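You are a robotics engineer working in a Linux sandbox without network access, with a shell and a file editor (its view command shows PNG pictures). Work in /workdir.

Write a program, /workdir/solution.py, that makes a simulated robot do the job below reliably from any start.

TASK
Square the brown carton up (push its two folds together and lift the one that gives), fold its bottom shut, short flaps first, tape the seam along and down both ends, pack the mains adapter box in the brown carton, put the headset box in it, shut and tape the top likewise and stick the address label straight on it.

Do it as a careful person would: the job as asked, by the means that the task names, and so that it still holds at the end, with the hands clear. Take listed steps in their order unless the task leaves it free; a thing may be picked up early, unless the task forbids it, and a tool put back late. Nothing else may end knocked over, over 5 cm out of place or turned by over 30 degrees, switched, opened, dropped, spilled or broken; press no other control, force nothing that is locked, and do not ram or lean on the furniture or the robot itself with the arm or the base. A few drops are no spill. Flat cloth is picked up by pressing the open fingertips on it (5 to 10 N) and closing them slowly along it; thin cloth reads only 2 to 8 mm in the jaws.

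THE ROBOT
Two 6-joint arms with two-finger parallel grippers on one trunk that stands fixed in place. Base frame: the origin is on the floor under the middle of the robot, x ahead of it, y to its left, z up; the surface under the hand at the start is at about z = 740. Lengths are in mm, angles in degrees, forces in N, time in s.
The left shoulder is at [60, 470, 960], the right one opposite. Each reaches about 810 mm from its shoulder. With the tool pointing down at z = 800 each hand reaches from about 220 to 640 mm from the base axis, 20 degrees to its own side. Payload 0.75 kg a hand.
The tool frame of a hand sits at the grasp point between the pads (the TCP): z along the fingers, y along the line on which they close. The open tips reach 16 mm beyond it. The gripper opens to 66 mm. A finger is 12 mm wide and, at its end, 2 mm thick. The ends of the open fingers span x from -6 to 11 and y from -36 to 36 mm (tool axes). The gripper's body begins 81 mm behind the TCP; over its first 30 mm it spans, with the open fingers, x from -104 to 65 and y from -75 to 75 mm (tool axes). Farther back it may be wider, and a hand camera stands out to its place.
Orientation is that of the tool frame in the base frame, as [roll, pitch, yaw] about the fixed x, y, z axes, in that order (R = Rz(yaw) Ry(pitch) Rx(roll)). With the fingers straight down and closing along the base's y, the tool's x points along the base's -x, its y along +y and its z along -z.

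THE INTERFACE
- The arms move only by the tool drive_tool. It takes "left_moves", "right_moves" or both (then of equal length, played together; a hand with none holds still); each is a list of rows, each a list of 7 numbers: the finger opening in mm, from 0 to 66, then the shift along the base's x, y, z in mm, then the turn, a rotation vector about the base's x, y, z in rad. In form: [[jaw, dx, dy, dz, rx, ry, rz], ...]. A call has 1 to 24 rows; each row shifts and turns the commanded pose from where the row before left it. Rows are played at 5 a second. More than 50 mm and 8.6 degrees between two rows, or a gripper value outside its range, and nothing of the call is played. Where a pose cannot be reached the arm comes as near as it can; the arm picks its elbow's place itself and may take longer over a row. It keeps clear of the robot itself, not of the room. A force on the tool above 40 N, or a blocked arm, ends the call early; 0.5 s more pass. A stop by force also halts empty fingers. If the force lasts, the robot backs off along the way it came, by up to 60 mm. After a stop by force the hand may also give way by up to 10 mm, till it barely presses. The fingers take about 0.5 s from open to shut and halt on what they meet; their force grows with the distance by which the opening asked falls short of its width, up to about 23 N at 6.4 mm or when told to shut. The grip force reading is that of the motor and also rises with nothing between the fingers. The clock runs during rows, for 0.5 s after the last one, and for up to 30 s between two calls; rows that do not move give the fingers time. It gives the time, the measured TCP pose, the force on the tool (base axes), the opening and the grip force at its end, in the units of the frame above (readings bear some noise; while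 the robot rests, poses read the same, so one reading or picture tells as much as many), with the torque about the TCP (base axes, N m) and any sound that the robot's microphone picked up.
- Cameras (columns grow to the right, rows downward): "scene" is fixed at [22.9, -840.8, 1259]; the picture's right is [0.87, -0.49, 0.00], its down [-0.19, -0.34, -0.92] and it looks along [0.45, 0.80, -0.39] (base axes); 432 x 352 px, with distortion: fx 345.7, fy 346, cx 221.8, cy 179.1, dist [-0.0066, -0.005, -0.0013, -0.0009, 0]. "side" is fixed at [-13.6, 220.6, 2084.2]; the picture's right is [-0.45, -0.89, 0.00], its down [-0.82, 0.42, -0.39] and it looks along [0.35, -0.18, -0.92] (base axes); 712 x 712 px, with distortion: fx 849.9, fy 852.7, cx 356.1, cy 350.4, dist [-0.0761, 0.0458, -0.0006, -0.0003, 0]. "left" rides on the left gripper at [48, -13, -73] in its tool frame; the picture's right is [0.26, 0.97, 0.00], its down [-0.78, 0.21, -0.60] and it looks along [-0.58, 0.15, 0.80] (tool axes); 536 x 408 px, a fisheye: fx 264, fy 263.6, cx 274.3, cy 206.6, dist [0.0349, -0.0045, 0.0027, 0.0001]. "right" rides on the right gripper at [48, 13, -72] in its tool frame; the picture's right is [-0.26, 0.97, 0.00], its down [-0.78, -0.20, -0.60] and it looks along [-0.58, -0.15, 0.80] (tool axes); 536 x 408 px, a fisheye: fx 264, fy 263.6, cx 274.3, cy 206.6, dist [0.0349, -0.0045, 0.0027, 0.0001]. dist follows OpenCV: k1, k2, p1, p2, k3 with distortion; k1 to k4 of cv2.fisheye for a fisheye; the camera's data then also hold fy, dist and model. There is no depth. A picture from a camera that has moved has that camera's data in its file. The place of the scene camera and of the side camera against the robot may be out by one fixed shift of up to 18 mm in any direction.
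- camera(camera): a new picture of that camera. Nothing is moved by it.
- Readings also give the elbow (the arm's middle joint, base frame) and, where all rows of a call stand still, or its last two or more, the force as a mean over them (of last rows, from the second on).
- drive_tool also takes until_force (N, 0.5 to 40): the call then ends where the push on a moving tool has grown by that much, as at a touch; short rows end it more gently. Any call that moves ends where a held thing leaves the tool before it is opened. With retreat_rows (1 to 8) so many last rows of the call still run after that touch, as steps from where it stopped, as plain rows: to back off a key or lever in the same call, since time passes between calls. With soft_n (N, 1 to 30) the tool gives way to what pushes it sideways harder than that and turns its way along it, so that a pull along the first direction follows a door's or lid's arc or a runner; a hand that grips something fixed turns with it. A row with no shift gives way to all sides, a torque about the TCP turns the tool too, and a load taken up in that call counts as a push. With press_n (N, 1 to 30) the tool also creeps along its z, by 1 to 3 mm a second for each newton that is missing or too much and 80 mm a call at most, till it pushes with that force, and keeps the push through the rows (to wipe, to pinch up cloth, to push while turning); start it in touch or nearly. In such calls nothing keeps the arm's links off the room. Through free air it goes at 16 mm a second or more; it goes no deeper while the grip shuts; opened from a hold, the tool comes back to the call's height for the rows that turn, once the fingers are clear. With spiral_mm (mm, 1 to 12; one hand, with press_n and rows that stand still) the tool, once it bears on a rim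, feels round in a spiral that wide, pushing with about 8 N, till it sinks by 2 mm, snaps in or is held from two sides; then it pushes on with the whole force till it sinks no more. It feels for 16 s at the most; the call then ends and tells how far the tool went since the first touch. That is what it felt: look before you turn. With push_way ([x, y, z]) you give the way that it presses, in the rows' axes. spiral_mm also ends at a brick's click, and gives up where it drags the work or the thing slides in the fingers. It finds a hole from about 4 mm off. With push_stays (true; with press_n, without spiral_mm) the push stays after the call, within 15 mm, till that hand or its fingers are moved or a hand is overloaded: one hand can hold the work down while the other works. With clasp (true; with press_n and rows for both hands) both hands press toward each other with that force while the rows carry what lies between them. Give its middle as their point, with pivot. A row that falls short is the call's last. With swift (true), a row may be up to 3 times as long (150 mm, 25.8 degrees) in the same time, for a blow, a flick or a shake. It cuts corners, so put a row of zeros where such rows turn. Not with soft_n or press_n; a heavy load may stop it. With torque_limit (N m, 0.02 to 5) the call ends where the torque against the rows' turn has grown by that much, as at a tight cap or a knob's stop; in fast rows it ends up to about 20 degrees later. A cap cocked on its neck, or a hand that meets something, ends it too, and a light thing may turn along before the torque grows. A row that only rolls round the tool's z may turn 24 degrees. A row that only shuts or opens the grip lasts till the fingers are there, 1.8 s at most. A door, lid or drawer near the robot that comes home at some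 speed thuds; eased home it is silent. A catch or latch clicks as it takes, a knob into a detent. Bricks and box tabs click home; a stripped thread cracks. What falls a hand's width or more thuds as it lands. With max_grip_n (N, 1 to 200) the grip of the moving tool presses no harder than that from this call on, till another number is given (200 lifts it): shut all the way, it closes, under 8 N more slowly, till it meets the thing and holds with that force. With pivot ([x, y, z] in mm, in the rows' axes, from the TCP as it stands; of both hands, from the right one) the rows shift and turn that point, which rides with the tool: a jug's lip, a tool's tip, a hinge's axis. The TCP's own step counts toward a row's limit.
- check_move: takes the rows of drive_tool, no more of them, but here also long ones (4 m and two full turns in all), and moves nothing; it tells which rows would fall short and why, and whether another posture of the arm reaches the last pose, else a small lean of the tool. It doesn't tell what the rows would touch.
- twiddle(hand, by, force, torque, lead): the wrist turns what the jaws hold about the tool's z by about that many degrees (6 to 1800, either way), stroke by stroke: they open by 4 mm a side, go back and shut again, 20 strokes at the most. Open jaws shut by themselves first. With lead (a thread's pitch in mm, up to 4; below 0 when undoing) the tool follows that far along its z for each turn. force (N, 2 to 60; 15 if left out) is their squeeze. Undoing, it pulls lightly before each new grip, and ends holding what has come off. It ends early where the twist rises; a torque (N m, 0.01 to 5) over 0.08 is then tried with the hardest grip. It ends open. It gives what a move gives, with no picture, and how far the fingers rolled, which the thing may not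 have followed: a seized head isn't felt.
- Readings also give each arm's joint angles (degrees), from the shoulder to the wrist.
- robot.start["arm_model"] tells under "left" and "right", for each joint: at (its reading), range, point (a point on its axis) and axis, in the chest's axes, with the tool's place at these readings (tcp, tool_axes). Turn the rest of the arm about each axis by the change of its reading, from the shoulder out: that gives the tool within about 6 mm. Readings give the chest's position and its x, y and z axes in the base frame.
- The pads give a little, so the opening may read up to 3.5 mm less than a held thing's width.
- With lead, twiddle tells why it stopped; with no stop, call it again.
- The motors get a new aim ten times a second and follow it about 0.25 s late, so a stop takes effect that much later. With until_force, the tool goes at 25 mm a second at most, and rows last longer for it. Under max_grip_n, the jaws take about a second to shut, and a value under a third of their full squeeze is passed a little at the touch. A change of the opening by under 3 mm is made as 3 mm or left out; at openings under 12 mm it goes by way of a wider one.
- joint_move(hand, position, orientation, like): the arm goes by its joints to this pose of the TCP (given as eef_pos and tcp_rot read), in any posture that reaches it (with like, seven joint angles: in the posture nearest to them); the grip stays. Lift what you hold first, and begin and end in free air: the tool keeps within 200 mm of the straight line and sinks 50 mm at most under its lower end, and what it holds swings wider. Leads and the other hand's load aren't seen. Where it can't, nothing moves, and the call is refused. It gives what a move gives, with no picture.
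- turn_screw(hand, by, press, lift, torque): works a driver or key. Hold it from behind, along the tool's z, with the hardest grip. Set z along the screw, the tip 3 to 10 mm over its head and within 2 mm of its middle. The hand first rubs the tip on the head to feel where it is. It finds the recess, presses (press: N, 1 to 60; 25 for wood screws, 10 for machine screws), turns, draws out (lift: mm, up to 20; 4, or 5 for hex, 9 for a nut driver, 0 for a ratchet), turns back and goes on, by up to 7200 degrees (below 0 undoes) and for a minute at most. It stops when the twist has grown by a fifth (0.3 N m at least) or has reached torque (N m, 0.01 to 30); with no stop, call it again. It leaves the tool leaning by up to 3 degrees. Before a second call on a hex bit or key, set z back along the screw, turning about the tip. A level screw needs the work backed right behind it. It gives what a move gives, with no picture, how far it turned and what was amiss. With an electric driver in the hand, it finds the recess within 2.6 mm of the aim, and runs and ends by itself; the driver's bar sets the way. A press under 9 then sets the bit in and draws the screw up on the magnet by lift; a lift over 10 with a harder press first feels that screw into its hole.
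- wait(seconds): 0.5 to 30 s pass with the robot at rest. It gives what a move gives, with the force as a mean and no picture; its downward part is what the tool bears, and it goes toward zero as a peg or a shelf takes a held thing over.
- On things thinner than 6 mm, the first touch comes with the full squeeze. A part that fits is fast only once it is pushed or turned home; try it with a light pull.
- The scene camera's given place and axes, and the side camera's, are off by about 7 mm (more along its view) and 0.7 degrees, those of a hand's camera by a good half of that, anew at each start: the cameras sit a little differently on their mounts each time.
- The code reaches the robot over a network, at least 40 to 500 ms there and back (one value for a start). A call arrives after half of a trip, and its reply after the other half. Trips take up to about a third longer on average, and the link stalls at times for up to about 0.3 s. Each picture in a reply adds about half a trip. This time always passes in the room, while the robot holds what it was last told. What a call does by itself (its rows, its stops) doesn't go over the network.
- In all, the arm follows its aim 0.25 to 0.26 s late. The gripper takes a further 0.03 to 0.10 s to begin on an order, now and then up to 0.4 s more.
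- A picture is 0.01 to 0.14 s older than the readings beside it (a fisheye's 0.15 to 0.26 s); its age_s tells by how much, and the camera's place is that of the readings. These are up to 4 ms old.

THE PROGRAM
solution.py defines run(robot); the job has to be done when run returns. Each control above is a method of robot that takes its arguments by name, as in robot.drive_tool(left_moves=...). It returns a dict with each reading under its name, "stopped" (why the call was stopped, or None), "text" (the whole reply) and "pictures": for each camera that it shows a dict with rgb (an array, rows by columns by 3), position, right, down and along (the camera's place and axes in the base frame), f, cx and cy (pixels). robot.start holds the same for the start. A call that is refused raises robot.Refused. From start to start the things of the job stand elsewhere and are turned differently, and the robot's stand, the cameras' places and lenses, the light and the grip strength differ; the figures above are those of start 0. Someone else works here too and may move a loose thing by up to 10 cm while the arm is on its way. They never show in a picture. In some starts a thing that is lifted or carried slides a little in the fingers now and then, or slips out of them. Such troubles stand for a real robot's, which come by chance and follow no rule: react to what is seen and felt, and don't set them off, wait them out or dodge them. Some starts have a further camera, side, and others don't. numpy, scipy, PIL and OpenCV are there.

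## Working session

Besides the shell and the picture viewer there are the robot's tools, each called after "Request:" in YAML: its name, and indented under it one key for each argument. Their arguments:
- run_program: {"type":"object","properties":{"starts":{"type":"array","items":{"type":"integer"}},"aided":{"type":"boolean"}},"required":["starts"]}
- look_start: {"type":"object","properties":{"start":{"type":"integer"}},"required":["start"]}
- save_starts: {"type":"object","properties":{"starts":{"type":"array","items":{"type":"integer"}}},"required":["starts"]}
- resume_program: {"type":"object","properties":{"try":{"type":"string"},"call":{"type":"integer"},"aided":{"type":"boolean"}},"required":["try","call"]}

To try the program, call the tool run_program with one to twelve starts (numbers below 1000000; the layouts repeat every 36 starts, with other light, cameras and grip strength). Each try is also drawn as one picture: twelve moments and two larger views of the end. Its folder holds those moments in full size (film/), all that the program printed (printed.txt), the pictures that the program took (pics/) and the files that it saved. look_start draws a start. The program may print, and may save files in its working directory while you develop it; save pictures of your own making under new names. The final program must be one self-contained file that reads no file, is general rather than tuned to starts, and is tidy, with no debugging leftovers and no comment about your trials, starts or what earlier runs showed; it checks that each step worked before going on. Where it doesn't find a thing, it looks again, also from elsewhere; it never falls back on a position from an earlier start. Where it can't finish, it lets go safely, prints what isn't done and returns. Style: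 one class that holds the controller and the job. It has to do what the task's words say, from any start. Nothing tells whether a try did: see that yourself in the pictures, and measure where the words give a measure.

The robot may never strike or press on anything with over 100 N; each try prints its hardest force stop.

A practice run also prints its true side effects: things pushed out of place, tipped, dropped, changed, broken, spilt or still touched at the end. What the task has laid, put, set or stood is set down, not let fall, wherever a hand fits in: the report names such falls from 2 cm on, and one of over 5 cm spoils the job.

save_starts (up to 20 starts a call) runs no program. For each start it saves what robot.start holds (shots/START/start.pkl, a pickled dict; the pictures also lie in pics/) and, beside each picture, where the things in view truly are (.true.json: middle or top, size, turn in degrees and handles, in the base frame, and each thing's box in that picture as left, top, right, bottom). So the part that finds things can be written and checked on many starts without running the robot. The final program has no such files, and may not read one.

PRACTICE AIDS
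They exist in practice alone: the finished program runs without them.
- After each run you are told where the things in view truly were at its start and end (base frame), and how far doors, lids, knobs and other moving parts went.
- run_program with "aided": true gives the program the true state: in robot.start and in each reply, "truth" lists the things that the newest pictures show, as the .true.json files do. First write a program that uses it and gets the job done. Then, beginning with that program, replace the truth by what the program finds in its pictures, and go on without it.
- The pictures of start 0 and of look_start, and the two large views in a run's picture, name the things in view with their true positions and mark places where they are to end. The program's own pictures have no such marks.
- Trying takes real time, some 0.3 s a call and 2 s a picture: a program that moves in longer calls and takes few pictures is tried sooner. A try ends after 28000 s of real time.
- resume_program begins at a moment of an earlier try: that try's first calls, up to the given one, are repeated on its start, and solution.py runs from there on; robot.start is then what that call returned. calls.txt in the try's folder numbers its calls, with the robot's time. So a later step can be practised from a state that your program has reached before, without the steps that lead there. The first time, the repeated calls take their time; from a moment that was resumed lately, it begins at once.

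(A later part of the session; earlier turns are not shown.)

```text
truly, at the start (base frame, mm): brown carton middle [458.0, -62.0, 742.0], turned -104.0 degrees; mains adapter box middle [365.0, 193.0, 758.0], turned -94.0 degrees; brown carton inside top [415.0, -51.0, 818.0], turned -104.0 degrees; headset box middle [477.0, 166.0, 756.0], turned 45.0 degrees; address label middle [617.0, 112.0, 815.0], turned -123.0 degrees; brown carton front bottom flap middle [372.0, -40.0, 742.0], turned to 0.0 degrees (shut 90.0, open 0.0); brown carton back bottom flap middle [335.0, -185.0, 751.0], turned to 0.0 degrees (shut 90.0, open 0.0); brown carton left bottom flap middle [385.0, -7.0, 748.0], turned to 0.0 degrees (shut 90.0, open 0.0); brown carton back wall middle [421.0, -207.0, 751.0], turned to 178.0 degrees (shut 90.0, open 0.0); brown carton right bottom flap middle [330.0, -220.0, 744.0], turned to -0.0 degrees (shut 90.0, open 0.0); brown carton left wall middle [467.0, -28.0, 748.0], turned to 2.0 degrees (shut 90.0, open 0.0); brown carton left top flap middle [549.0, -49.0, 748.0], turned to 0.0 degrees (shut 90.0, open 0.0); brown carton front top flap middle [544.0, -84.0, 742.0], turned to 0.0 degrees (shut 90.0, open 0.0); brown carton back top flap middle [507.0, -229.0, 751.0], turned to 0.0 degrees (shut 90.0, open 0.0); label feeder middle [639.0, 97.0, 777.0], turned -123.0 degrees
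truly, at the end (base frame, mm): brown carton middle [471.0, -41.0, 792.0], turned -44.0 degrees; mains adapter box middle [451.0, -127.0, 765.0], turned -44.0 degrees; brown carton inside top [417.0, -96.0, 748.0], turned -44.0 degrees; headset box middle [373.0, -51.0, 763.0], turned -44.0 degrees; address label middle [391.0, -110.0, 845.0], turned -134.0 degrees; brown carton back top flap middle [386.0, -120.0, 843.0], turned to 90.2 degrees (shut 90.0, open 0.0); brown carton back wall middle [360.0, -147.0, 792.0], turned to 88.0 degrees (shut 90.0, open 0.0); brown carton right top flap middle [469.0, -145.0, 839.0], turned to 89.9 degrees (shut 90.0, open 0.0); brown carton left top flap middle [361.0, -44.0, 839.0], turned to 89.9 degrees (shut 90.0, open 0.0); brown carton front top flap middle [444.0, -68.0, 843.0], turned to 90.2 degrees (shut 90.0, open 0.0); brown carton right wall middle [495.0, -172.0, 792.0], turned to 92.0 degrees (shut 90.0, open 0.0); brown carton back bottom flap middle [386.0, -120.0, 742.0], turned to 90.0 degrees (shut 90.0, open 0.0); brown carton right bottom flap middle [469.0, -145.0, 745.0], turned to 89.7 degrees (shut 90.0, open 0.0); brown carton left wall middle [335.0, -16.0, 792.0], turned to 92.0 degrees (shut 90.0, open 0.0); brown carton left bottom flap middle [361.0, -44.0, 745.0], turned to 89.7 degrees (shut 90.0, open 0.0); brown carton front bottom flap middle [444.0, -68.0, 742.0], turned to 90.0 degrees (shut 90.0, open 0.0)
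truly, parts that move: brown carton front bottom flap turns from 90 (shut) to 0 (open) degrees: 0 at the start, -11.8 to 90.3 on the way, 90 at the end; brown carton back bottom flap turns from 90 (shut) to 0 (open) degrees: 0 at the start, 0 to 90.3 on the way, 90 at the end; brown carton left bottom flap turns from 90 (shut) to 0 (open) degrees: 0 at the start, -0.6 to 101.3 on the way, 89.7 at the end; brown carton back wall turns from 90 (shut) to 0 (open) degrees: 178 at the start, 50.5 to 178 on the way, 88 at the end; brown carton right bottom flap turns from 90 (shut) to 0 (open) degrees: -0 at the start, -0 to 102.9 on the way, 89.7 at the end; brown carton left wall turns from 90 (shut) to 0 (open) degrees: 2 at the start, 2 to 129.5 on the way, 92 at the end; brown carton left top flap turns from 90 (shut) to 0 (open) degrees: 0 at the start, 0 to 109.3 on the way, 89.9 at the end; brown carton front top flap turns from 90 (shut) to 0 (open) degrees: 0 at the start, -10.1 to 90.3 on the way, 90.2 at the end
FAIL pack the mains adapter box RuntimeError('a move was cut short (stopped in row 9 (left hand): the held thing left the tool; the commanded pose is no
The job is done.

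start 159: the program ran to its end; ended at 814 s after 459 calls; force stops 0; side effects: none; picture: runs/096_start159/film.png
truly, at the start (base frame, mm): brown carton middle [351.0, -134.0, 742.0], turned -69.0 degrees; mains adapter box middle [376.0, 217.0, 758.0], turned -15.0 degrees; brown carton inside top [309.0, -150.0, 818.0], turned -69.0 degrees; headset box middle [350.0, 107.0, 756.0], turned -146.0 degrees; address label middle [551.0, 114.0, 815.0], turned -60.0 degrees; brown carton left wall middle [339.0, -101.0, 748.0], turned to 2.0 degrees (shut 90.0, open 0.0); brown carton front top flap middle [434.0, -102.0, 742.0], turned to 0.0 degrees (shut 90.0, open 0.0); brown carton back wall middle [404.0, -274.0, 751.0], turned to 178.0 degrees (shut 90.0, open 0.0); brown carton left top flap middle [418.0, -71.0, 748.0], turned to 0.0 degrees (shut 90.0, open 0.0); brown carton front bottom flap middle [268.0, -165.0, 742.0], turned to 0.0 degrees (shut 90.0, open 0.0); brown carton left bottom flap middle [259.0, -131.0, 748.0], turned to 0.0 degrees (shut 90.0, open 0.0); brown carton back top flap middle [487.0, -242.0, 751.0], turned to 0.0 degrees (shut 90.0, open 0.0); brown carton back bottom flap middle [321.0, -305.0, 751.0], turned to 0.0 degrees (shut 90.0, open 0.0); label feeder middle [573.0, 127.0, 777.0], turned -60.0 degrees; blue tape gun middle [522.0, -489.0, 769.0], turned 21.0 degrees; leaflet middle [802.0, -132.0, 873.0], turned -87.0 degrees
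truly, at the end (base frame, mm): brown carton middle [434.0, -129.0, 792.0], turned -43.0 degrees; mains adapter box middle [412.0, -215.0, 765.0], turned -44.0 degrees; brown carton inside top [381.0, -186.0, 748.0], turned -43.0 degrees; headset box middle [333.0, -137.0, 763.0], turned 138.0 degrees; address label middle [353.0, -204.0, 845.0], turned -133.0 degrees; brown carton back top flap middle [351.0, -210.0, 843.0], turned to 90.2 degrees (shut 90.0, open 0.0); brown carton right top flap middle [434.0, -233.0, 839.0], turned to 89.9 degrees (shut 90.0, open 0.0); brown carton back wall middle [325.0, -238.0, 792.0], turned to 87.9 degrees (shut 90.0, open 0.0); brown carton left top flap middle [324.0, -135.0, 839.0], turned to 89.9 degrees (shut 90.0, open 0.0); brown carton front top flap middle [408.0, -157.0, 843.0], turned to 90.2 degrees (shut 90.0, open 0.0); brown carton right wall middle [461.0, -260.0, 792.0], turned to 92.1 degrees (shut 90.0, open 0.0); brown carton left wall middle [297.0, -108.0, 792.0], turned to 92.1 degrees (shut 90.0, open 0.0); brown carton back bottom flap middle [351.0, -210.0, 742.0], turned to 90.0 degrees (shut 90.0, open 0.0); brown carton left bottom flap middle [324.0, -135.0, 745.0], turned to 89.7 degrees (shut 90.0, open 0.0); brown carton front bottom flap middle [408.0, -157.0, 742.0], turned to 90.0 degrees (shut 90.0, open 0.0); blue tape gun middle [517.0, -496.0, 769.0], turned 20.0 degrees
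truly, parts that move: brown carton left wall turns from 90 (shut) to 0 (open) degrees: 2 at the start, 2 to 135 on the way, 92.1 at the end; brown carton front top flap turns from 90 (shut) to 0 (open) degrees: 0 at the start, -10.5 to 90.3 on the way, 90.2 at the end; brown carton back wall turns from 90 (shut) to 0 (open) degrees: 178 at the start, 45 to 178 on the way, 87.9 at the end; brown carton left top flap turns from 90 (shut) to 0 (open) degrees: 0 at the start, -0.7 to 104.5 on the way, 89.9 at the end; brown carton front bottom flap turns from 90 (shut) to 0 (open) degrees: 0 at the start, -16.2 to 90.3 on the way, 90 at the end; brown carton left bottom flap turns from 90 (shut) to 0 (open) degrees: 0 at the start, -0.2 to 102.9 on the way, 89.7 at the end; brown carton back top flap turns from 90 (shut) to 0 (open) degrees: 0 at the start, -24.6 to 90.3 on the way, 90.2 at the end; brown carton back bottom flap turns from 90 (shut) to 0 (open) degrees: 0 at the start, -0.3 to 90.3 on the way, 90 at the end
The job is done.

start 160: the program ran to its end; ended at 912 s after 435 calls; force stops 0; side effects: none; picture: runs/096_start160/film.png
truly, at the start (base frame, mm): brown carton middle [309.0, 21.0, 742.0], turned -74.0 degrees; mains adapter box middle [241.0, 276.0, 758.0], turned 84.0 degrees; brown carton inside top [266.0, 8.0, 818.0], turned -74.0 degrees; headset box middle [364.0, 251.0, 756.0], turned 112.0 degrees; address label middle [543.0, 176.0, 815.0], turned -74.0 degrees; brown carton left wall middle [299.0, 54.0, 748.0], turned to 2.0 degrees (shut 90.0, open 0.0); brown carton left bottom flap middle [218.0, 31.0, 748.0], turned to 0.0 degrees (shut 90.0, open 0.0); brown carton front bottom flap middle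 [224.0, -4.0, 742.0], turned to 0.0 degrees (shut 90.0, open 0.0); brown carton back wall middle [350.0, -123.0, 751.0], turned to 178.0 degrees (shut 90.0, open 0.0); brown carton back bottom flap middle [265.0, -148.0, 751.0], turned to 0.0 degrees (shut 90.0, open 0.0); brown carton left top flap middle [381.0, 78.0, 748.0], turned to 0.0 degrees (shut 90.0, open 0.0); brown carton front top flap middle [394.0, 45.0, 742.0], turned to 0.0 degrees (shut 90.0, open 0.0); label feeder middle [568.0, 183.0, 777.0], turned -74.0 degrees; brown carton back top flap middle [436.0, -99.0, 751.0], turned to 0.0 degrees (shut 90.0, open 0.0); brown carton right top flap middle [441.0, -134.0, 744.0], turned to -0.0 degrees (shut 90.0, open 0.0)
truly, at the end (base frame, mm): brown carton middle [423.0, -10.0, 792.0], turned -39.0 degrees; mains adapter box middle [406.0, -94.0, 765.0], turned 142.0 degrees; headset box middle [324.0, -30.0, 763.0], turned 142.0 degrees; address label middle [355.0, -93.0, 845.0], turned -129.0 degrees; brown carton back top flap middle [346.0, -97.0, 843.0], turned to 90.2 degrees (shut 90.0, open 0.0); brown carton right top flap middle [430.0, -114.0, 839.0], turned to 89.9 degrees (shut 90.0, open 0.0); brown carton back wall middle [322.0, -127.0, 792.0], turned to 88.3 degrees (shut 90.0, open 0.0); blue tape gun middle [454.0, -356.0, 769.0], turned 3.0 degrees; brown carton right wall middle [459.0, -139.0, 792.0], turned to 91.7 degrees (shut 90.0, open 0.0); brown carton front top flap middle [399.0, -40.0, 843.0], turned to 90.2 degrees (shut 90.0, open 0.0); brown carton left top flap middle [314.0, -23.0, 839.0], turned to 89.9 degrees (shut 90.0, open 0.0); brown carton back bottom flap middle [346.0, -97.0, 742.0], turned to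 90.0 degrees (shut 90.0, open 0.0); brown carton left wall middle [286.0, 2.0, 792.0], turned to 91.7 degrees (shut 90.0, open 0.0); label feeder middle [568.0, 183.0, 777.0], turned -74.0 degrees; brown carton left bottom flap middle [314.0, -23.0, 745.0], turned to 89.7 degrees (shut 90.0, open 0.0); brown carton front bottom flap middle [399.0, -40.0, 742.0], turned to 90.0 degrees (shut 90.0, open 0.0)
truly, parts that move: brown carton left wall turns from 90 (shut) to 0 (open) degrees: 2 at the start, 2 to 135 on the way, 91.7 at the end; brown carton left bottom flap turns from 90 (shut) to 0 (open) degrees: 0 at the start, -0.4 to 99.8 on the way, 89.7 at the end; brown carton front bottom flap turns from 90 (shut) to 0 (open) degrees: 0 at the start, -14.1 to 90.3 on the way, 90 at the end; brown carton back wall turns from 90 (shut) to 0 (open) degrees: 178 at the start, 45 to 178 on the way, 88.3 at the end; brown carton back bottom flap turns from 90 (shut) to 0 (open) degrees: 0 at the start, -0.5 to 90.3 on the way, 90 at the end; brown carton left top flap turns from 90 (shut) to 0 (open) degrees: 0 at the start, 0 to 105.5 on the way, 89.9 at the end; brown carton front top flap turns from 90 (shut) to 0 (open) degrees: 0 at the start, -10.5 to 90.3 on the way, 90.2 at the end; brown carton back top flap turns from 90 (shut) to 0 (open) degrees: 0 at the start, -21.5 to 90.3 on the way, 90.2 at the end
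The job is done.

start 162: the program ran to its end; ended at 881 s after 498 calls; force stops 0; side effects: none; picture: runs/096_start162/film.png
truly, at the start (base frame, mm): brown carton middle [424.0, -53.0, 742.0], turned -64.0 degrees; mains adapter box middle [366.0, 177.0, 758.0], turned -180.0 degrees; brown carton inside top [383.0, -72.0, 818.0], turned -64.0 degrees; headset box middle [507.0, 167.0, 756.0], turned 37.0 degrees; address label middle [628.0, 218.0, 815.0], turned -101.0 degrees; brown carton left bottom flap middle [332.0, -59.0, 748.0], turned to 0.0 degrees (shut 90.0, open 0.0); brown carton front bottom flap middle [344.0, -92.0, 742.0], turned to 0.0 degrees (shut 90.0, open 0.0); brown carton left wall middle [408.0, -21.0, 748.0], turned to 2.0 degrees (shut 90.0, open 0.0); brown carton back bottom flap middle [409.0, -227.0, 751.0], turned to 0.0 degrees (shut 90.0, open 0.0); brown carton back wall middle [489.0, -188.0, 751.0], turned to 178.0 degrees (shut 90.0, open 0.0); brown carton right bottom flap middle [428.0, -257.0, 744.0], turned to -0.0 degrees (shut 90.0, open 0.0); brown carton left top flap middle [485.0, 16.0, 748.0], turned to 0.0 degrees (shut 90.0, open 0.0); brown carton front top flap middle [503.0, -14.0, 742.0], turned to 0.0 degrees (shut 90.0, open 0.0); brown carton right wall middle [505.0, -220.0, 744.0], turned to 2.0 degrees (shut 90.0, open 0.0); brown carton back top flap middle [569.0, -149.0, 751.0], turned to 0.0 degrees (shut 90.0, open 0.0); label feeder middle [654.0, 213.0, 777.0], turned -101.0 degrees
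truly, at the end (base frame, mm): brown carton middle [460.0, -45.0, 792.0], turned -45.0 degrees; mains adapter box middle [441.0, -128.0, 765.0], turned 132.0 degrees; brown carton inside top [406.0, -99.0, 748.0], turned -45.0 degrees; headset box middle [357.0, -54.0, 763.0], turned -42.0 degrees; address label middle [391.0, -121.0, 845.0], turned -134.0 degrees; brown carton back top flap middle [377.0, -125.0, 843.0], turned to 90.2 degrees (shut 90.0, open 0.0); brown carton back wall middle [349.0, -152.0, 792.0], turned to 89.3 degrees (shut 90.0, open 0.0); brown carton right top flap middle [457.0, -150.0, 839.0], turned to 89.9 degrees (shut 90.0, open 0.0); brown carton left top flap middle [352.0, -46.0, 839.0], turned to 89.9 degrees (shut 90.0, open 0.0); brown carton front top flap middle [433.0, -72.0, 843.0], turned to 90.2 degrees (shut 90.0, open 0.0); brown carton right wall middle [483.0, -178.0, 792.0], turned to 90.7 degrees (shut 90.0, open 0.0); brown carton back bottom flap middle [377.0, -125.0, 742.0], turned to 90.0 degrees (shut 90.0, open 0.0); brown carton right bottom flap middle [457.0, -150.0, 745.0], turned to 89.7 degrees (shut 90.0, open 0.0); brown carton left wall middle [326.0, -19.0, 792.0], turned to 90.7 degrees (shut 90.0, open 0.0); blue tape gun middle [491.0, -444.0, 769.0], turned -9.0 degrees; brown carton left bottom flap middle [352.0, -46.0, 745.0], turned to 89.7 degrees (shut 90.0, open 0.0)
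truly, parts that move: brown carton left bottom flap turns from 90 (shut) to 0 (open) degrees: 0 at the start, -0.1 to 101.3 on the way, 89.7 at the end; brown carton front bottom flap turns from 90 (shut) to 0 (open) degrees: 0 at the start, -14.3 to 90.3 on the way, 90 at the end; brown carton left wall turns from 90 (shut) to 0 (open) degrees: 2 at the start, 2 to 132 on the way, 90.7 at the end; brown carton back bottom flap turns from 90 (shut) to 0 (open) degrees: 0 at the start, -0.3 to 90.3 on the way, 90 at the end; brown carton back wall turns from 90 (shut) to 0 (open) degrees: 178 at the start, 48 to 178 on the way, 89.3 at the end; brown carton right bottom flap turns from 90 (shut) to 0 (open) degrees: -0 at the start, -0.2 to 106.6 on the way, 89.7 at the end; brown carton left top flap turns from 90 (shut) to 0 (open) degrees: 0 at the start, -0.3 to 106.7 on the way, 89.9 at the end; brown carton front top flap turns from 90 (shut) to 0 (open) degrees: 0 at the start, -10.5 to 90.3 on the way, 90.2 at the end
FAIL pack the mains adapter box RuntimeError('the mains adapter box is not between the fingers')
FAIL pack the mains adapter box RuntimeError('the mains adapter box is not between the fingers')
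The job is done.

start 163: the program ran to its end; ended at 121 s after 64 calls; force stops 1, the hardest at 40 N; side effects: none; picture: runs/096_start163/film.png
truly, at the start (base frame, mm): brown carton middle [366.0, -126.0, 742.0], turned -68.0 degrees; mains adapter box middle [405.0, 94.0, 758.0], turned -174.0 degrees; brown carton inside top [325.0, -143.0, 818.0], turned -68.0 degrees; headset box middle [366.0, 239.0, 756.0], turned 146.0 degrees; address label middle [599.0, 155.0, 815.0], turned -129.0 degrees; brown carton left wall middle [353.0, -94.0, 748.0], turned to 2.0 degrees (shut 90.0, open 0.0); brown carton left bottom flap middle [274.0, -125.0, 748.0], turned to 0.0 degrees (shut 90.0, open 0.0); brown carton front bottom flap middle [284.0, -159.0, 742.0], turned to 0.0 degrees (shut 90.0, open 0.0); brown carton left top flap middle [432.0, -62.0, 748.0], turned to 0.0 degrees (shut 90.0, open 0.0); brown carton front top flap middle [449.0, -93.0, 742.0], turned to 0.0 degrees (shut 90.0, open 0.0); label feeder middle [620.0, 139.0, 777.0], turned -129.0 degrees; brown carton back wall middle [422.0, -266.0, 751.0], turned to 178.0 degrees (shut 90.0, open 0.0); brown carton back bottom flap middle [339.0, -298.0, 751.0], turned to 0.0 degrees (shut 90.0, open 0.0); brown carton back top flap middle [504.0, -233.0, 751.0], turned to 0.0 degrees (shut 90.0, open 0.0); brown carton right wall middle [435.0, -298.0, 744.0], turned to 2.0 degrees (shut 90.0, open 0.0); brown carton right bottom flap middle [356.0, -330.0, 744.0], turned to -0.0 degrees (shut 90.0, open 0.0)
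truly, at the end (base frame, mm): brown carton middle [374.0, 39.0, 742.0], turned -70.0 degrees; mains adapter box middle [439.0, 285.0, 758.0], turned 133.0 degrees; brown carton inside top [332.0, 24.0, 818.0], turned -70.0 degrees; headset box middle [366.0, 239.0, 756.0], turned 146.0 degrees; address label middle [599.0, 155.0, 815.0], turned -129.0 degrees; brown carton back wall middle [425.0, -102.0, 751.0], turned to 178.0 degrees (shut 90.0, open 0.0); brown carton back bottom flap middle [342.0, -132.0, 751.0], turned to 0.0 degrees (shut 90.0, open 0.0); brown carton right wall middle [437.0, -135.0, 744.0], turned to 2.0 degrees (shut 90.0, open 0.0); brown carton left wall middle [362.0, 72.0, 748.0], turned to 2.0 degrees (shut 90.0, open 0.0); brown carton back top flap middle [509.0, -72.0, 751.0], turned to 0.0 degrees (shut 90.0, open 0.0); brown carton front bottom flap middle [291.0, 8.0, 742.0], turned to 0.1 degrees (shut 90.0, open 0.0); brown carton right bottom flap middle [358.0, -164.0, 744.0], turned to -0.0 degrees (shut 90.0, open 0.0); brown carton left bottom flap middle [282.0, 43.0, 748.0], turned to 0.0 degrees (shut 90.0, open 0.0); brown carton front top flap middle [458.0, 69.0, 742.0], turned to 0.0 degrees (shut 90.0, open 0.0); brown carton right top flap middle [517.0, -106.0, 744.0], turned to -0.0 degrees (shut 90.0, open 0.0); brown carton left top flap middle [442.0, 101.0, 748.0], turned to 0.0 degrees (shut 90.0, open 0.0)
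truly, parts that move: brown carton left wall turns from 90 (shut) to 0 (open) degrees: 2 at the start, 2 to 2 on the way, 2 at the end; brown carton left bottom flap turns from 90 (shut) to 0 (open) degrees: 0 at the start, 0 to 0 on the way, 0 at the end; brown carton front bottom flap turns from 90 (shut) to 0 (open) degrees: 0 at the start, 0 to 0.1 on the way, 0.1 at the end; brown carton left top flap turns from 90 (shut) to 0 (open) degrees: 0 at the start, 0 to 0 on the way, 0 at the end; brown carton front top flap turns from 90 (shut) to 0 (open) degrees: 0 at the start, 0 to 0 on the way, 0 at the end; brown carton back wall turns from 90 (shut) to 0 (open) degrees: 178 at the start, 178 to 178 on the way, 178 at the end; brown carton back bottom flap turns from 90 (shut) to 0 (open) degrees: 0 at the start, 0 to 0 on the way, 0 at the end; brown carton back top flap turns from 90 (shut) to 0 (open) degrees: 0 at the start, 0 to 0 on the way, 0 at the end
FAIL open the carton RuntimeError('a move was cut short (right hand out of reach, approached as far as the arm can)')
FAIL recover RuntimeError('a move was cut short (right hand out of reach, approached as far as the arm can)')
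FAIL open the carton RuntimeError('a move was cut short (right hand out of reach, approached as far as the arm can)')
FAIL recover Refused('it found no way there; nothing moved')
FAIL open the carton RuntimeError('a move was cut short (stopped in row 3 (right hand): the force on the tool passed its limit at 40 N (the r
given up

start 169: the program ran to its end; ended at 472 s after 230 calls; force stops 0; side effects: mo carton back bottom is still touched; mo carton front bottom is still touched; picture: runs/096_start169/film.png
truly, at the start (base frame, mm): brown carton middle [374.0, -126.0, 742.0], turned -56.0 degrees; mains adapter box middle [226.0, 116.0, 758.0], turned -83.0 degrees; brown carton inside top [337.0, -151.0, 818.0], turned -56.0 degrees; headset box middle [355.0, 128.0, 756.0], turned 9.0 degrees; address label middle [544.0, 63.0, 815.0], turned -80.0 degrees; brown carton left top flap middle [424.0, -49.0, 748.0], turned to 0.0 degrees (shut 90.0, open 0.0); brown carton left wall middle [354.0, -97.0, 748.0], turned to 2.0 degrees (shut 90.0, open 0.0); brown carton front top flap middle [447.0, -75.0, 742.0], turned to 0.0 degrees (shut 90.0, open 0.0); label feeder middle [570.0, 67.0, 777.0], turned -80.0 degrees; brown carton left bottom flap middle [284.0, -145.0, 748.0], turned to 0.0 degrees (shut 90.0, open 0.0); brown carton front bottom flap middle [301.0, -176.0, 742.0], turned to 0.0 degrees (shut 90.0, open 0.0); brown carton back bottom flap middle [385.0, -299.0, 751.0], turned to 0.0 degrees (shut 90.0, open 0.0); brown carton back wall middle [459.0, -249.0, 751.0], turned to 178.0 degrees (shut 90.0, open 0.0); brown carton back top flap middle [532.0, -199.0, 751.0], turned to 0.0 degrees (shut 90.0, open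 0.0); brown carton right bottom flap middle [408.0, -326.0, 744.0], turned to -0.0 degrees (shut 90.0, open 0.0)
truly, at the end (base frame, mm): brown carton middle [289.0, -159.0, 866.0], turned -45.0 degrees; mains adapter box middle [338.0, 262.0, 758.0], turned 179.0 degrees; brown carton inside top [343.0, -105.0, 911.0], turned -45.0 degrees; headset box middle [462.0, 263.0, 756.0], turned -25.0 degrees; address label middle [544.0, 63.0, 815.0], turned -80.0 degrees; brown carton left bottom flap middle [290.0, -50.0, 913.0], turned to 89.6 degrees (shut 90.0, open 0.0); brown carton front bottom flap middle [316.0, -132.0, 920.0], turned to 86.1 degrees (shut 90.0, open 0.0); brown carton back bottom flap middle [367.0, -74.0, 919.0], turned to 87.1 degrees (shut 90.0, open 0.0); blue tape gun middle [468.0, -551.0, 769.0], turned 21.0 degrees; brown carton left wall middle [262.0, -24.0, 866.0], turned to 91.8 degrees (shut 90.0, open 0.0); brown carton back wall middle [394.0, -47.0, 866.0], turned to 88.2 degrees (shut 90.0, open 0.0); brown carton right bottom flap middle [393.0, -156.0, 913.0], turned to 89.6 degrees (shut 90.0, open 0.0); brown carton front top flap middle [290.0, -158.0, 778.0], turned to 1.6 degrees (shut 90.0, open 0.0); brown carton right wall middle [421.0, -182.0, 866.0], turned to 91.8 degrees (shut 90.0, open 0.0); brown carton right top flap middle [421.0, -182.0, 782.0], turned to 0.0 degrees (shut 90.0, open 0.0); burnt heater middle [456.0, -819.0, 783.0], turned -90.0 degrees
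truly, parts that move: brown carton left top flap turns from 90 (shut) to 0 (open) degrees: 0 at the start, 0 to 0 on the way, -0 at the end; brown carton left wall turns from 90 (shut) to 0 (open) degrees: 2 at the start, 2 to 119.8 on the way, 91.8 at the end; brown carton front top flap turns from 90 (shut) to 0 (open) degrees: 0 at the start, -0.3 to 4 on the way, 1.6 at the end; brown carton left bottom flap turns from 90 (shut) to 0 (open) degrees: 0 at the start, 0 to 102.7 on the way, 89.6 at the end; brown carton front bottom flap turns from 90 (shut) to 0 (open) degrees: 0 at the start, -14.3 to 90.3 on the way, 86.1 at the end; brown carton back bottom flap turns from 90 (shut) to 0 (open) degrees: 0 at the start, -0.4 to 90.3 on the way, 87.1 at the end; brown carton back wall turns from 90 (shut) to 0 (open) degrees: 178 at the start, 60.2 to 178 on the way, 88.2 at the end; brown carton back top flap turns from 90 (shut) to 0 (open) degrees: 0 at the start, -0.3 to 3.2 on the way, -0.3 at the end
FAIL make room RuntimeError('a move was cut short (left hand out of reach, approached as far as the arm can)')
FAIL make room RuntimeError('the mains adapter box is not between the fingers')
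FAIL make room RuntimeError('the mains adapter box is not between the fingers')
FAIL make room RuntimeError('the mains adapter box is not between the fingers')
FAIL shut and tape the bottom RuntimeError('a move was cut short (stopped in row 10 (right hand): the held thing left the tool; the commanded pose is 
given up

start 170: the program ran to its end; ended at 1001 s after 483 calls; force stops 0; side effects: none; picture: runs/096_start170/film.png
truly, at the start (base frame, mm): brown carton middle [436.0, -56.0, 742.0], turned -97.0 degrees; mains adapter box middle [345.0, 187.0, 758.0], turned 34.0 degrees; brown carton inside top [392.0, -51.0, 818.0], turned -97.0 degrees; headset box middle [481.0, 133.0, 756.0], turned 69.0 degrees; address label middle [614.0, 171.0, 815.0], turned -81.0 degrees; brown carton front bottom flap middle [348.0, -46.0, 742.0], turned to 0.0 degrees (shut 90.0, open 0.0); brown carton left bottom flap middle [356.0, -11.0, 748.0], turned to 0.0 degrees (shut 90.0, open 0.0); brown carton back bottom flap middle [330.0, -195.0, 751.0], turned to 0.0 degrees (shut 90.0, open 0.0); brown carton left wall middle [440.0, -21.0, 748.0], turned to 2.0 degrees (shut 90.0, open 0.0); brown carton back wall middle [418.0, -205.0, 751.0], turned to 178.0 degrees (shut 90.0, open 0.0); brown carton left top flap middle [524.0, -31.0, 748.0], turned to 0.0 degrees (shut 90.0, open 0.0); brown carton front top flap middle [524.0, -67.0, 742.0], turned to 0.0 degrees (shut 90.0, open 0.0); brown carton back top flap middle [506.0, -216.0, 751.0], turned to 0.0 degrees (shut 90.0, open 0.0); label feeder middle [640.0, 175.0, 777.0], turned -81.0 degrees; blue tape gun middle [541.0, -401.0, 769.0], turned 29.0 degrees
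truly, at the end (base frame, mm): brown carton middle [460.0, -40.0, 792.0], turned -40.0 degrees; mains adapter box middle [442.0, -126.0, 765.0], turned 140.0 degrees; brown carton inside top [410.0, -99.0, 748.0], turned -40.0 degrees; headset box middle [360.0, -59.0, 763.0], turned 141.0 degrees; address label middle [395.0, -122.0, 845.0], turned -130.0 degrees; brown carton back top flap middle [382.0, -126.0, 843.0], turned to 90.2 degrees (shut 90.0, open 0.0); brown carton back wall middle [358.0, -156.0, 792.0], turned to 88.6 degrees (shut 90.0, open 0.0); brown carton right top flap middle [466.0, -145.0, 839.0], turned to 89.9 degrees (shut 90.0, open 0.0); brown carton left top flap middle [352.0, -51.0, 839.0], turned to 89.9 degrees (shut 90.0, open 0.0); brown carton front top flap middle [435.0, -70.0, 843.0], turned to 90.2 degrees (shut 90.0, open 0.0); brown carton right wall middle [494.0, -170.0, 792.0], turned to 91.4 degrees (shut 90.0, open 0.0); brown carton back bottom flap middle [382.0, -126.0, 742.0], turned to 90.0 degrees (shut 90.0, open 0.0); brown carton left wall middle [323.0, -26.0, 792.0], turned to 91.4 degrees (shut 90.0, open 0.0); brown carton right bottom flap middle [466.0, -145.0, 745.0], turned to 89.7 degrees (shut 90.0, open 0.0); blue tape gun middle [542.0, -409.0, 769.0], turned 29.0 degrees; brown carton left bottom flap middle [352.0, -51.0, 745.0], turned to 89.7 degrees (shut 90.0, open 0.0)
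truly, parts that move: brown carton front bottom flap turns from 90 (shut) to 0 (open) degrees: 0 at the start, -10.2 to 90.3 on the way, 90 at the end; brown carton left bottom flap turns from 90 (shut) to 0 (open) degrees: 0 at the start, -1.9 to 102.8 on the way, 89.7 at the end; brown carton back bottom flap turns from 90 (shut) to 0 (open) degrees: 0 at the start, 0 to 90.3 on the way, 90 at the end; brown carton left wall turns from 90 (shut) to 0 (open) degrees: 2 at the start, 2 to 135 on the way, 91.4 at the end; brown carton back wall turns from 90 (shut) to 0 (open) degrees: 178 at the start, 45 to 178 on the way, 88.6 at the end; brown carton left top flap turns from 90 (shut) to 0 (open) degrees: 0 at the start, -0.2 to 104.6 on the way, 89.9 at the end; brown carton front top flap turns from 90 (shut) to 0 (open) degrees: 0 at the start, -10.3 to 90.3 on the way, 90.2 at the end; brown carton back top flap turns from 90 (shut) to 0 (open) degrees: 0 at the start, -17.8 to 90.3 on the way, 90.2 at the end
FAIL pack the mains adapter box RuntimeError('the mains adapter box is not between the fingers')
FAIL pack the mains adapter box RuntimeError('the mains adapter box is not between the fingers')
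The job is done.

start 171: the program ran to its end; ended at 780 s after 443 calls; force stops 0; side effects: none; picture: runs/096_start171/film.png
truly, at the start (base frame, mm): brown carton middle [396.0, -15.0, 742.0], turned -82.0 degrees; mains adapter box middle [246.0, 330.0, 758.0], turned -160.0 degrees; brown carton inside top [352.0, -21.0, 818.0], turned -82.0 degrees; headset box middle [283.0, 209.0, 756.0], turned 56.0 degrees; address label middle [483.0, 275.0, 815.0], turned -71.0 degrees; brown carton left bottom flap middle [307.0, 9.0, 748.0], turned to 0.0 degrees (shut 90.0, open 0.0); label feeder middle [508.0, 283.0, 777.0], turned -71.0 degrees; brown carton front bottom flap middle [308.0, -27.0, 742.0], turned to 0.0 degrees (shut 90.0, open 0.0); brown carton left wall middle [392.0, 20.0, 748.0], turned to 2.0 degrees (shut 90.0, open 0.0); brown carton back bottom flap middle [328.0, -175.0, 751.0], turned to 0.0 degrees (shut 90.0, open 0.0); brown carton back wall middle [416.0, -164.0, 751.0], turned to 178.0 degrees (shut 90.0, open 0.0); brown carton left top flap middle [476.0, 31.0, 748.0], turned to 0.0 degrees (shut 90.0, open 0.0); brown carton front top flap middle [484.0, -3.0, 742.0], turned to 0.0 degrees (shut 90.0, open 0.0); brown carton back top flap middle [504.0, -152.0, 751.0], turned to 0.0 degrees (shut 90.0, open 0.0); leaflet middle [709.0, -47.0, 873.0], turned -108.0 degrees
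truly, at the end (base frame, mm): brown carton middle [430.0, -38.0, 792.0], turned -42.0 degrees; mains adapter box middle [411.0, -124.0, 765.0], turned -45.0 degrees; brown carton inside top [378.0, -95.0, 748.0], turned -42.0 degrees; headset box middle [331.0, -52.0, 763.0], turned 140.0 degrees; address label middle [359.0, -116.0, 845.0], turned -133.0 degrees; brown carton back top flap middle [349.0, -120.0, 843.0], turned to 90.2 degrees (shut 90.0, open 0.0); brown carton right top flap middle [432.0, -142.0, 839.0], turned to 89.9 degrees (shut 90.0, open 0.0); brown carton back wall middle [323.0, -148.0, 792.0], turned to 88.2 degrees (shut 90.0, open 0.0); brown carton front top flap middle [404.0, -66.0, 843.0], turned to 90.2 degrees (shut 90.0, open 0.0); brown carton right wall middle [459.0, -169.0, 792.0], turned to 91.8 degrees (shut 90.0, open 0.0); brown carton left top flap middle [321.0, -44.0, 839.0], turned to 89.9 degrees (shut 90.0, open 0.0); label feeder middle [508.0, 283.0, 777.0], turned -71.0 degrees; brown carton back bottom flap middle [349.0, -120.0, 742.0], turned to 90.0 degrees (shut 90.0, open 0.0); blue tape gun middle [494.0, -419.0, 769.0], turned 13.0 degrees; brown carton left wall middle [294.0, -18.0, 792.0], turned to 91.8 degrees (shut 90.0, open 0.0); brown carton left bottom flap middle [321.0, -44.0, 745.0], turned to 89.7 degrees (shut 90.0, open 0.0)
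truly, parts that move: brown carton left bottom flap turns from 90 (shut) to 0 (open) degrees: 0 at the start, -0.1 to 103.9 on the way, 89.7 at the end; brown carton front bottom flap turns from 90 (shut) to 0 (open) degrees: 0 at the start, -11.3 to 90.3 on the way, 90 at the end; brown carton left wall turns from 90 (shut) to 0 (open) degrees: 2 at the start, 2 to 135 on the way, 91.8 at the end; brown carton back bottom flap turns from 90 (shut) to 0 (open) degrees: 0 at the start, 0 to 90.3 on the way, 90 at the end; brown carton back wall turns from 90 (shut) to 0 (open) degrees: 178 at the start, 45 to 178 on the way, 88.2 at the end; brown carton left top flap turns from 90 (shut) to 0 (open) degrees: 0 at the start, 0 to 108.3 on the way, 89.9 at the end; brown carton front top flap turns from 90 (shut) to 0 (open) degrees: 0 at the start, -10.8 to 90.3 on the way, 90.2 at the end; brown carton back top flap turns from 90 (shut) to 0 (open) degrees: 0 at the start, -18 to 90.3 on the way, 90.2 at the end
The job is done.

start 179: the program ran to its end; ended at 1021 s after 528 calls; force stops 2, the hardest at 56 N; side effects: none; picture: runs/096_start179/film.png
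truly, at the start (base frame, mm): brown carton middle [280.0, -78.0, 742.0], turned -63.0 degrees; mains adapter box middle [240.0, 166.0, 758.0], turned 102.0 degrees; brown carton inside top [240.0, -98.0, 818.0], turned -63.0 degrees; headset box middle [332.0, 241.0, 756.0], turned -96.0 degrees; address label middle [426.0, 222.0, 815.0], turned -81.0 degrees; label feeder middle [452.0, 226.0, 777.0], turned -81.0 degrees; brown carton back wall middle [349.0, -211.0, 751.0], turned to 178.0 degrees (shut 90.0, open 0.0); brown carton back top flap middle [428.0, -170.0, 751.0], turned to 0.0 degrees (shut 90.0, open 0.0); brown carton left wall middle [264.0, -47.0, 748.0], turned to 2.0 degrees (shut 90.0, open 0.0); brown carton front top flap middle [359.0, -37.0, 742.0], turned to 0.0 degrees (shut 90.0, open 0.0); brown carton left top flap middle [339.0, -8.0, 748.0], turned to 0.0 degrees (shut 90.0, open 0.0); brown carton right top flap middle [440.0, -203.0, 744.0], turned to -0.0 degrees (shut 90.0, open 0.0); brown carton back bottom flap middle [270.0, -252.0, 751.0], turned to 0.0 degrees (shut 90.0, open 0.0); brown carton front bottom flap middle [201.0, -119.0, 742.0], turned to 0.0 degrees (shut 90.0, open 0.0); brown carton left bottom flap middle [188.0, -86.0, 748.0], turned to 0.0 degrees (shut 90.0, open 0.0); leaflet middle [672.0, -54.0, 873.0], turned -87.0 degrees
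truly, at the end (base frame, mm): brown carton middle [421.0, -38.0, 792.0], turned -45.0 degrees; mains adapter box middle [404.0, -127.0, 765.0], turned -47.0 degrees; headset box middle [328.0, -53.0, 763.0], turned 138.0 degrees; address label middle [349.0, -115.0, 845.0], turned -135.0 degrees; brown carton back top flap middle [340.0, -120.0, 843.0], turned to 90.2 degrees (shut 90.0, open 0.0); brown carton right top flap middle [420.0, -144.0, 839.0], turned to 89.9 degrees (shut 90.0, open 0.0); brown carton back wall middle [314.0, -147.0, 792.0], turned to 90.3 degrees (shut 90.0, open 0.0); blue tape gun middle [349.0, -409.0, 769.0], turned 24.0 degrees; brown carton right wall middle [447.0, -171.0, 792.0], turned to 89.7 degrees (shut 90.0, open 0.0); brown carton front top flap middle [394.0, -65.0, 843.0], turned to 90.2 degrees (shut 90.0, open 0.0); label feeder middle [452.0, 226.0, 777.0], turned -81.0 degrees; brown carton left top flap middle [315.0, -40.0, 839.0], turned to 89.9 degrees (shut 90.0, open 0.0); brown carton back bottom flap middle [340.0, -120.0, 742.0], turned to 90.0 degrees (shut 90.0, open 0.0); brown carton right bottom flap middle [420.0, -144.0, 745.0], turned to 89.7 degrees (shut 90.0, open 0.0); brown carton left wall middle [288.0, -14.0, 792.0], turned to 89.7 degrees (shut 90.0, open 0.0); brown carton front bottom flap middle [394.0, -65.0, 742.0], turned to 90.0 degrees (shut 90.0, open 0.0)
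truly, parts that move: brown carton back wall turns from 90 (shut) to 0 (open) degrees: 178 at the start, 45 to 178 on the way, 90.3 at the end; brown carton back top flap turns from 90 (shut) to 0 (open) degrees: 0 at the start, -22.4 to 90.3 on the way, 90.2 at the end; brown carton left wall turns from 90 (shut) to 0 (open) degrees: 2 at the start, 2 to 135 on the way, 89.7 at the end; brown carton front top flap turns from 90 (shut) to 0 (open) degrees: 0 at the start, -10.2 to 90.3 on the way, 90.2 at the end; brown carton left top flap turns from 90 (shut) to 0 (open) degrees: 0 at the start, -0.1 to 104.7 on the way, 89.9 at the end; brown carton right top flap turns from 90 (shut) to 0 (open) degrees: -0 at the start, -0 to 105 on the way, 89.9 at the end; brown carton back bottom flap turns from 90 (shut) to 0 (open) degrees: 0 at the start, -0.2 to 90.3 on the way, 90 at the end; brown carton front bottom flap turns from 90 (shut) to 0 (open) degrees: 0 at the start, -21.8 to 90.3 on the way, 90 at the end
FAIL make room RuntimeError('a move was cut short (stopped in row 3 (left hand): the force on the tool passed its limit at 41 N (the re
FAIL make room RuntimeError('a move was cut short (stopped in row 4 (left hand): the force on the tool passed its limit at 56 N (the re
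FAIL shut and tape the bottom RuntimeError('the right arm cannot reach [ 317. -446.  857.]')
The job is done.
```

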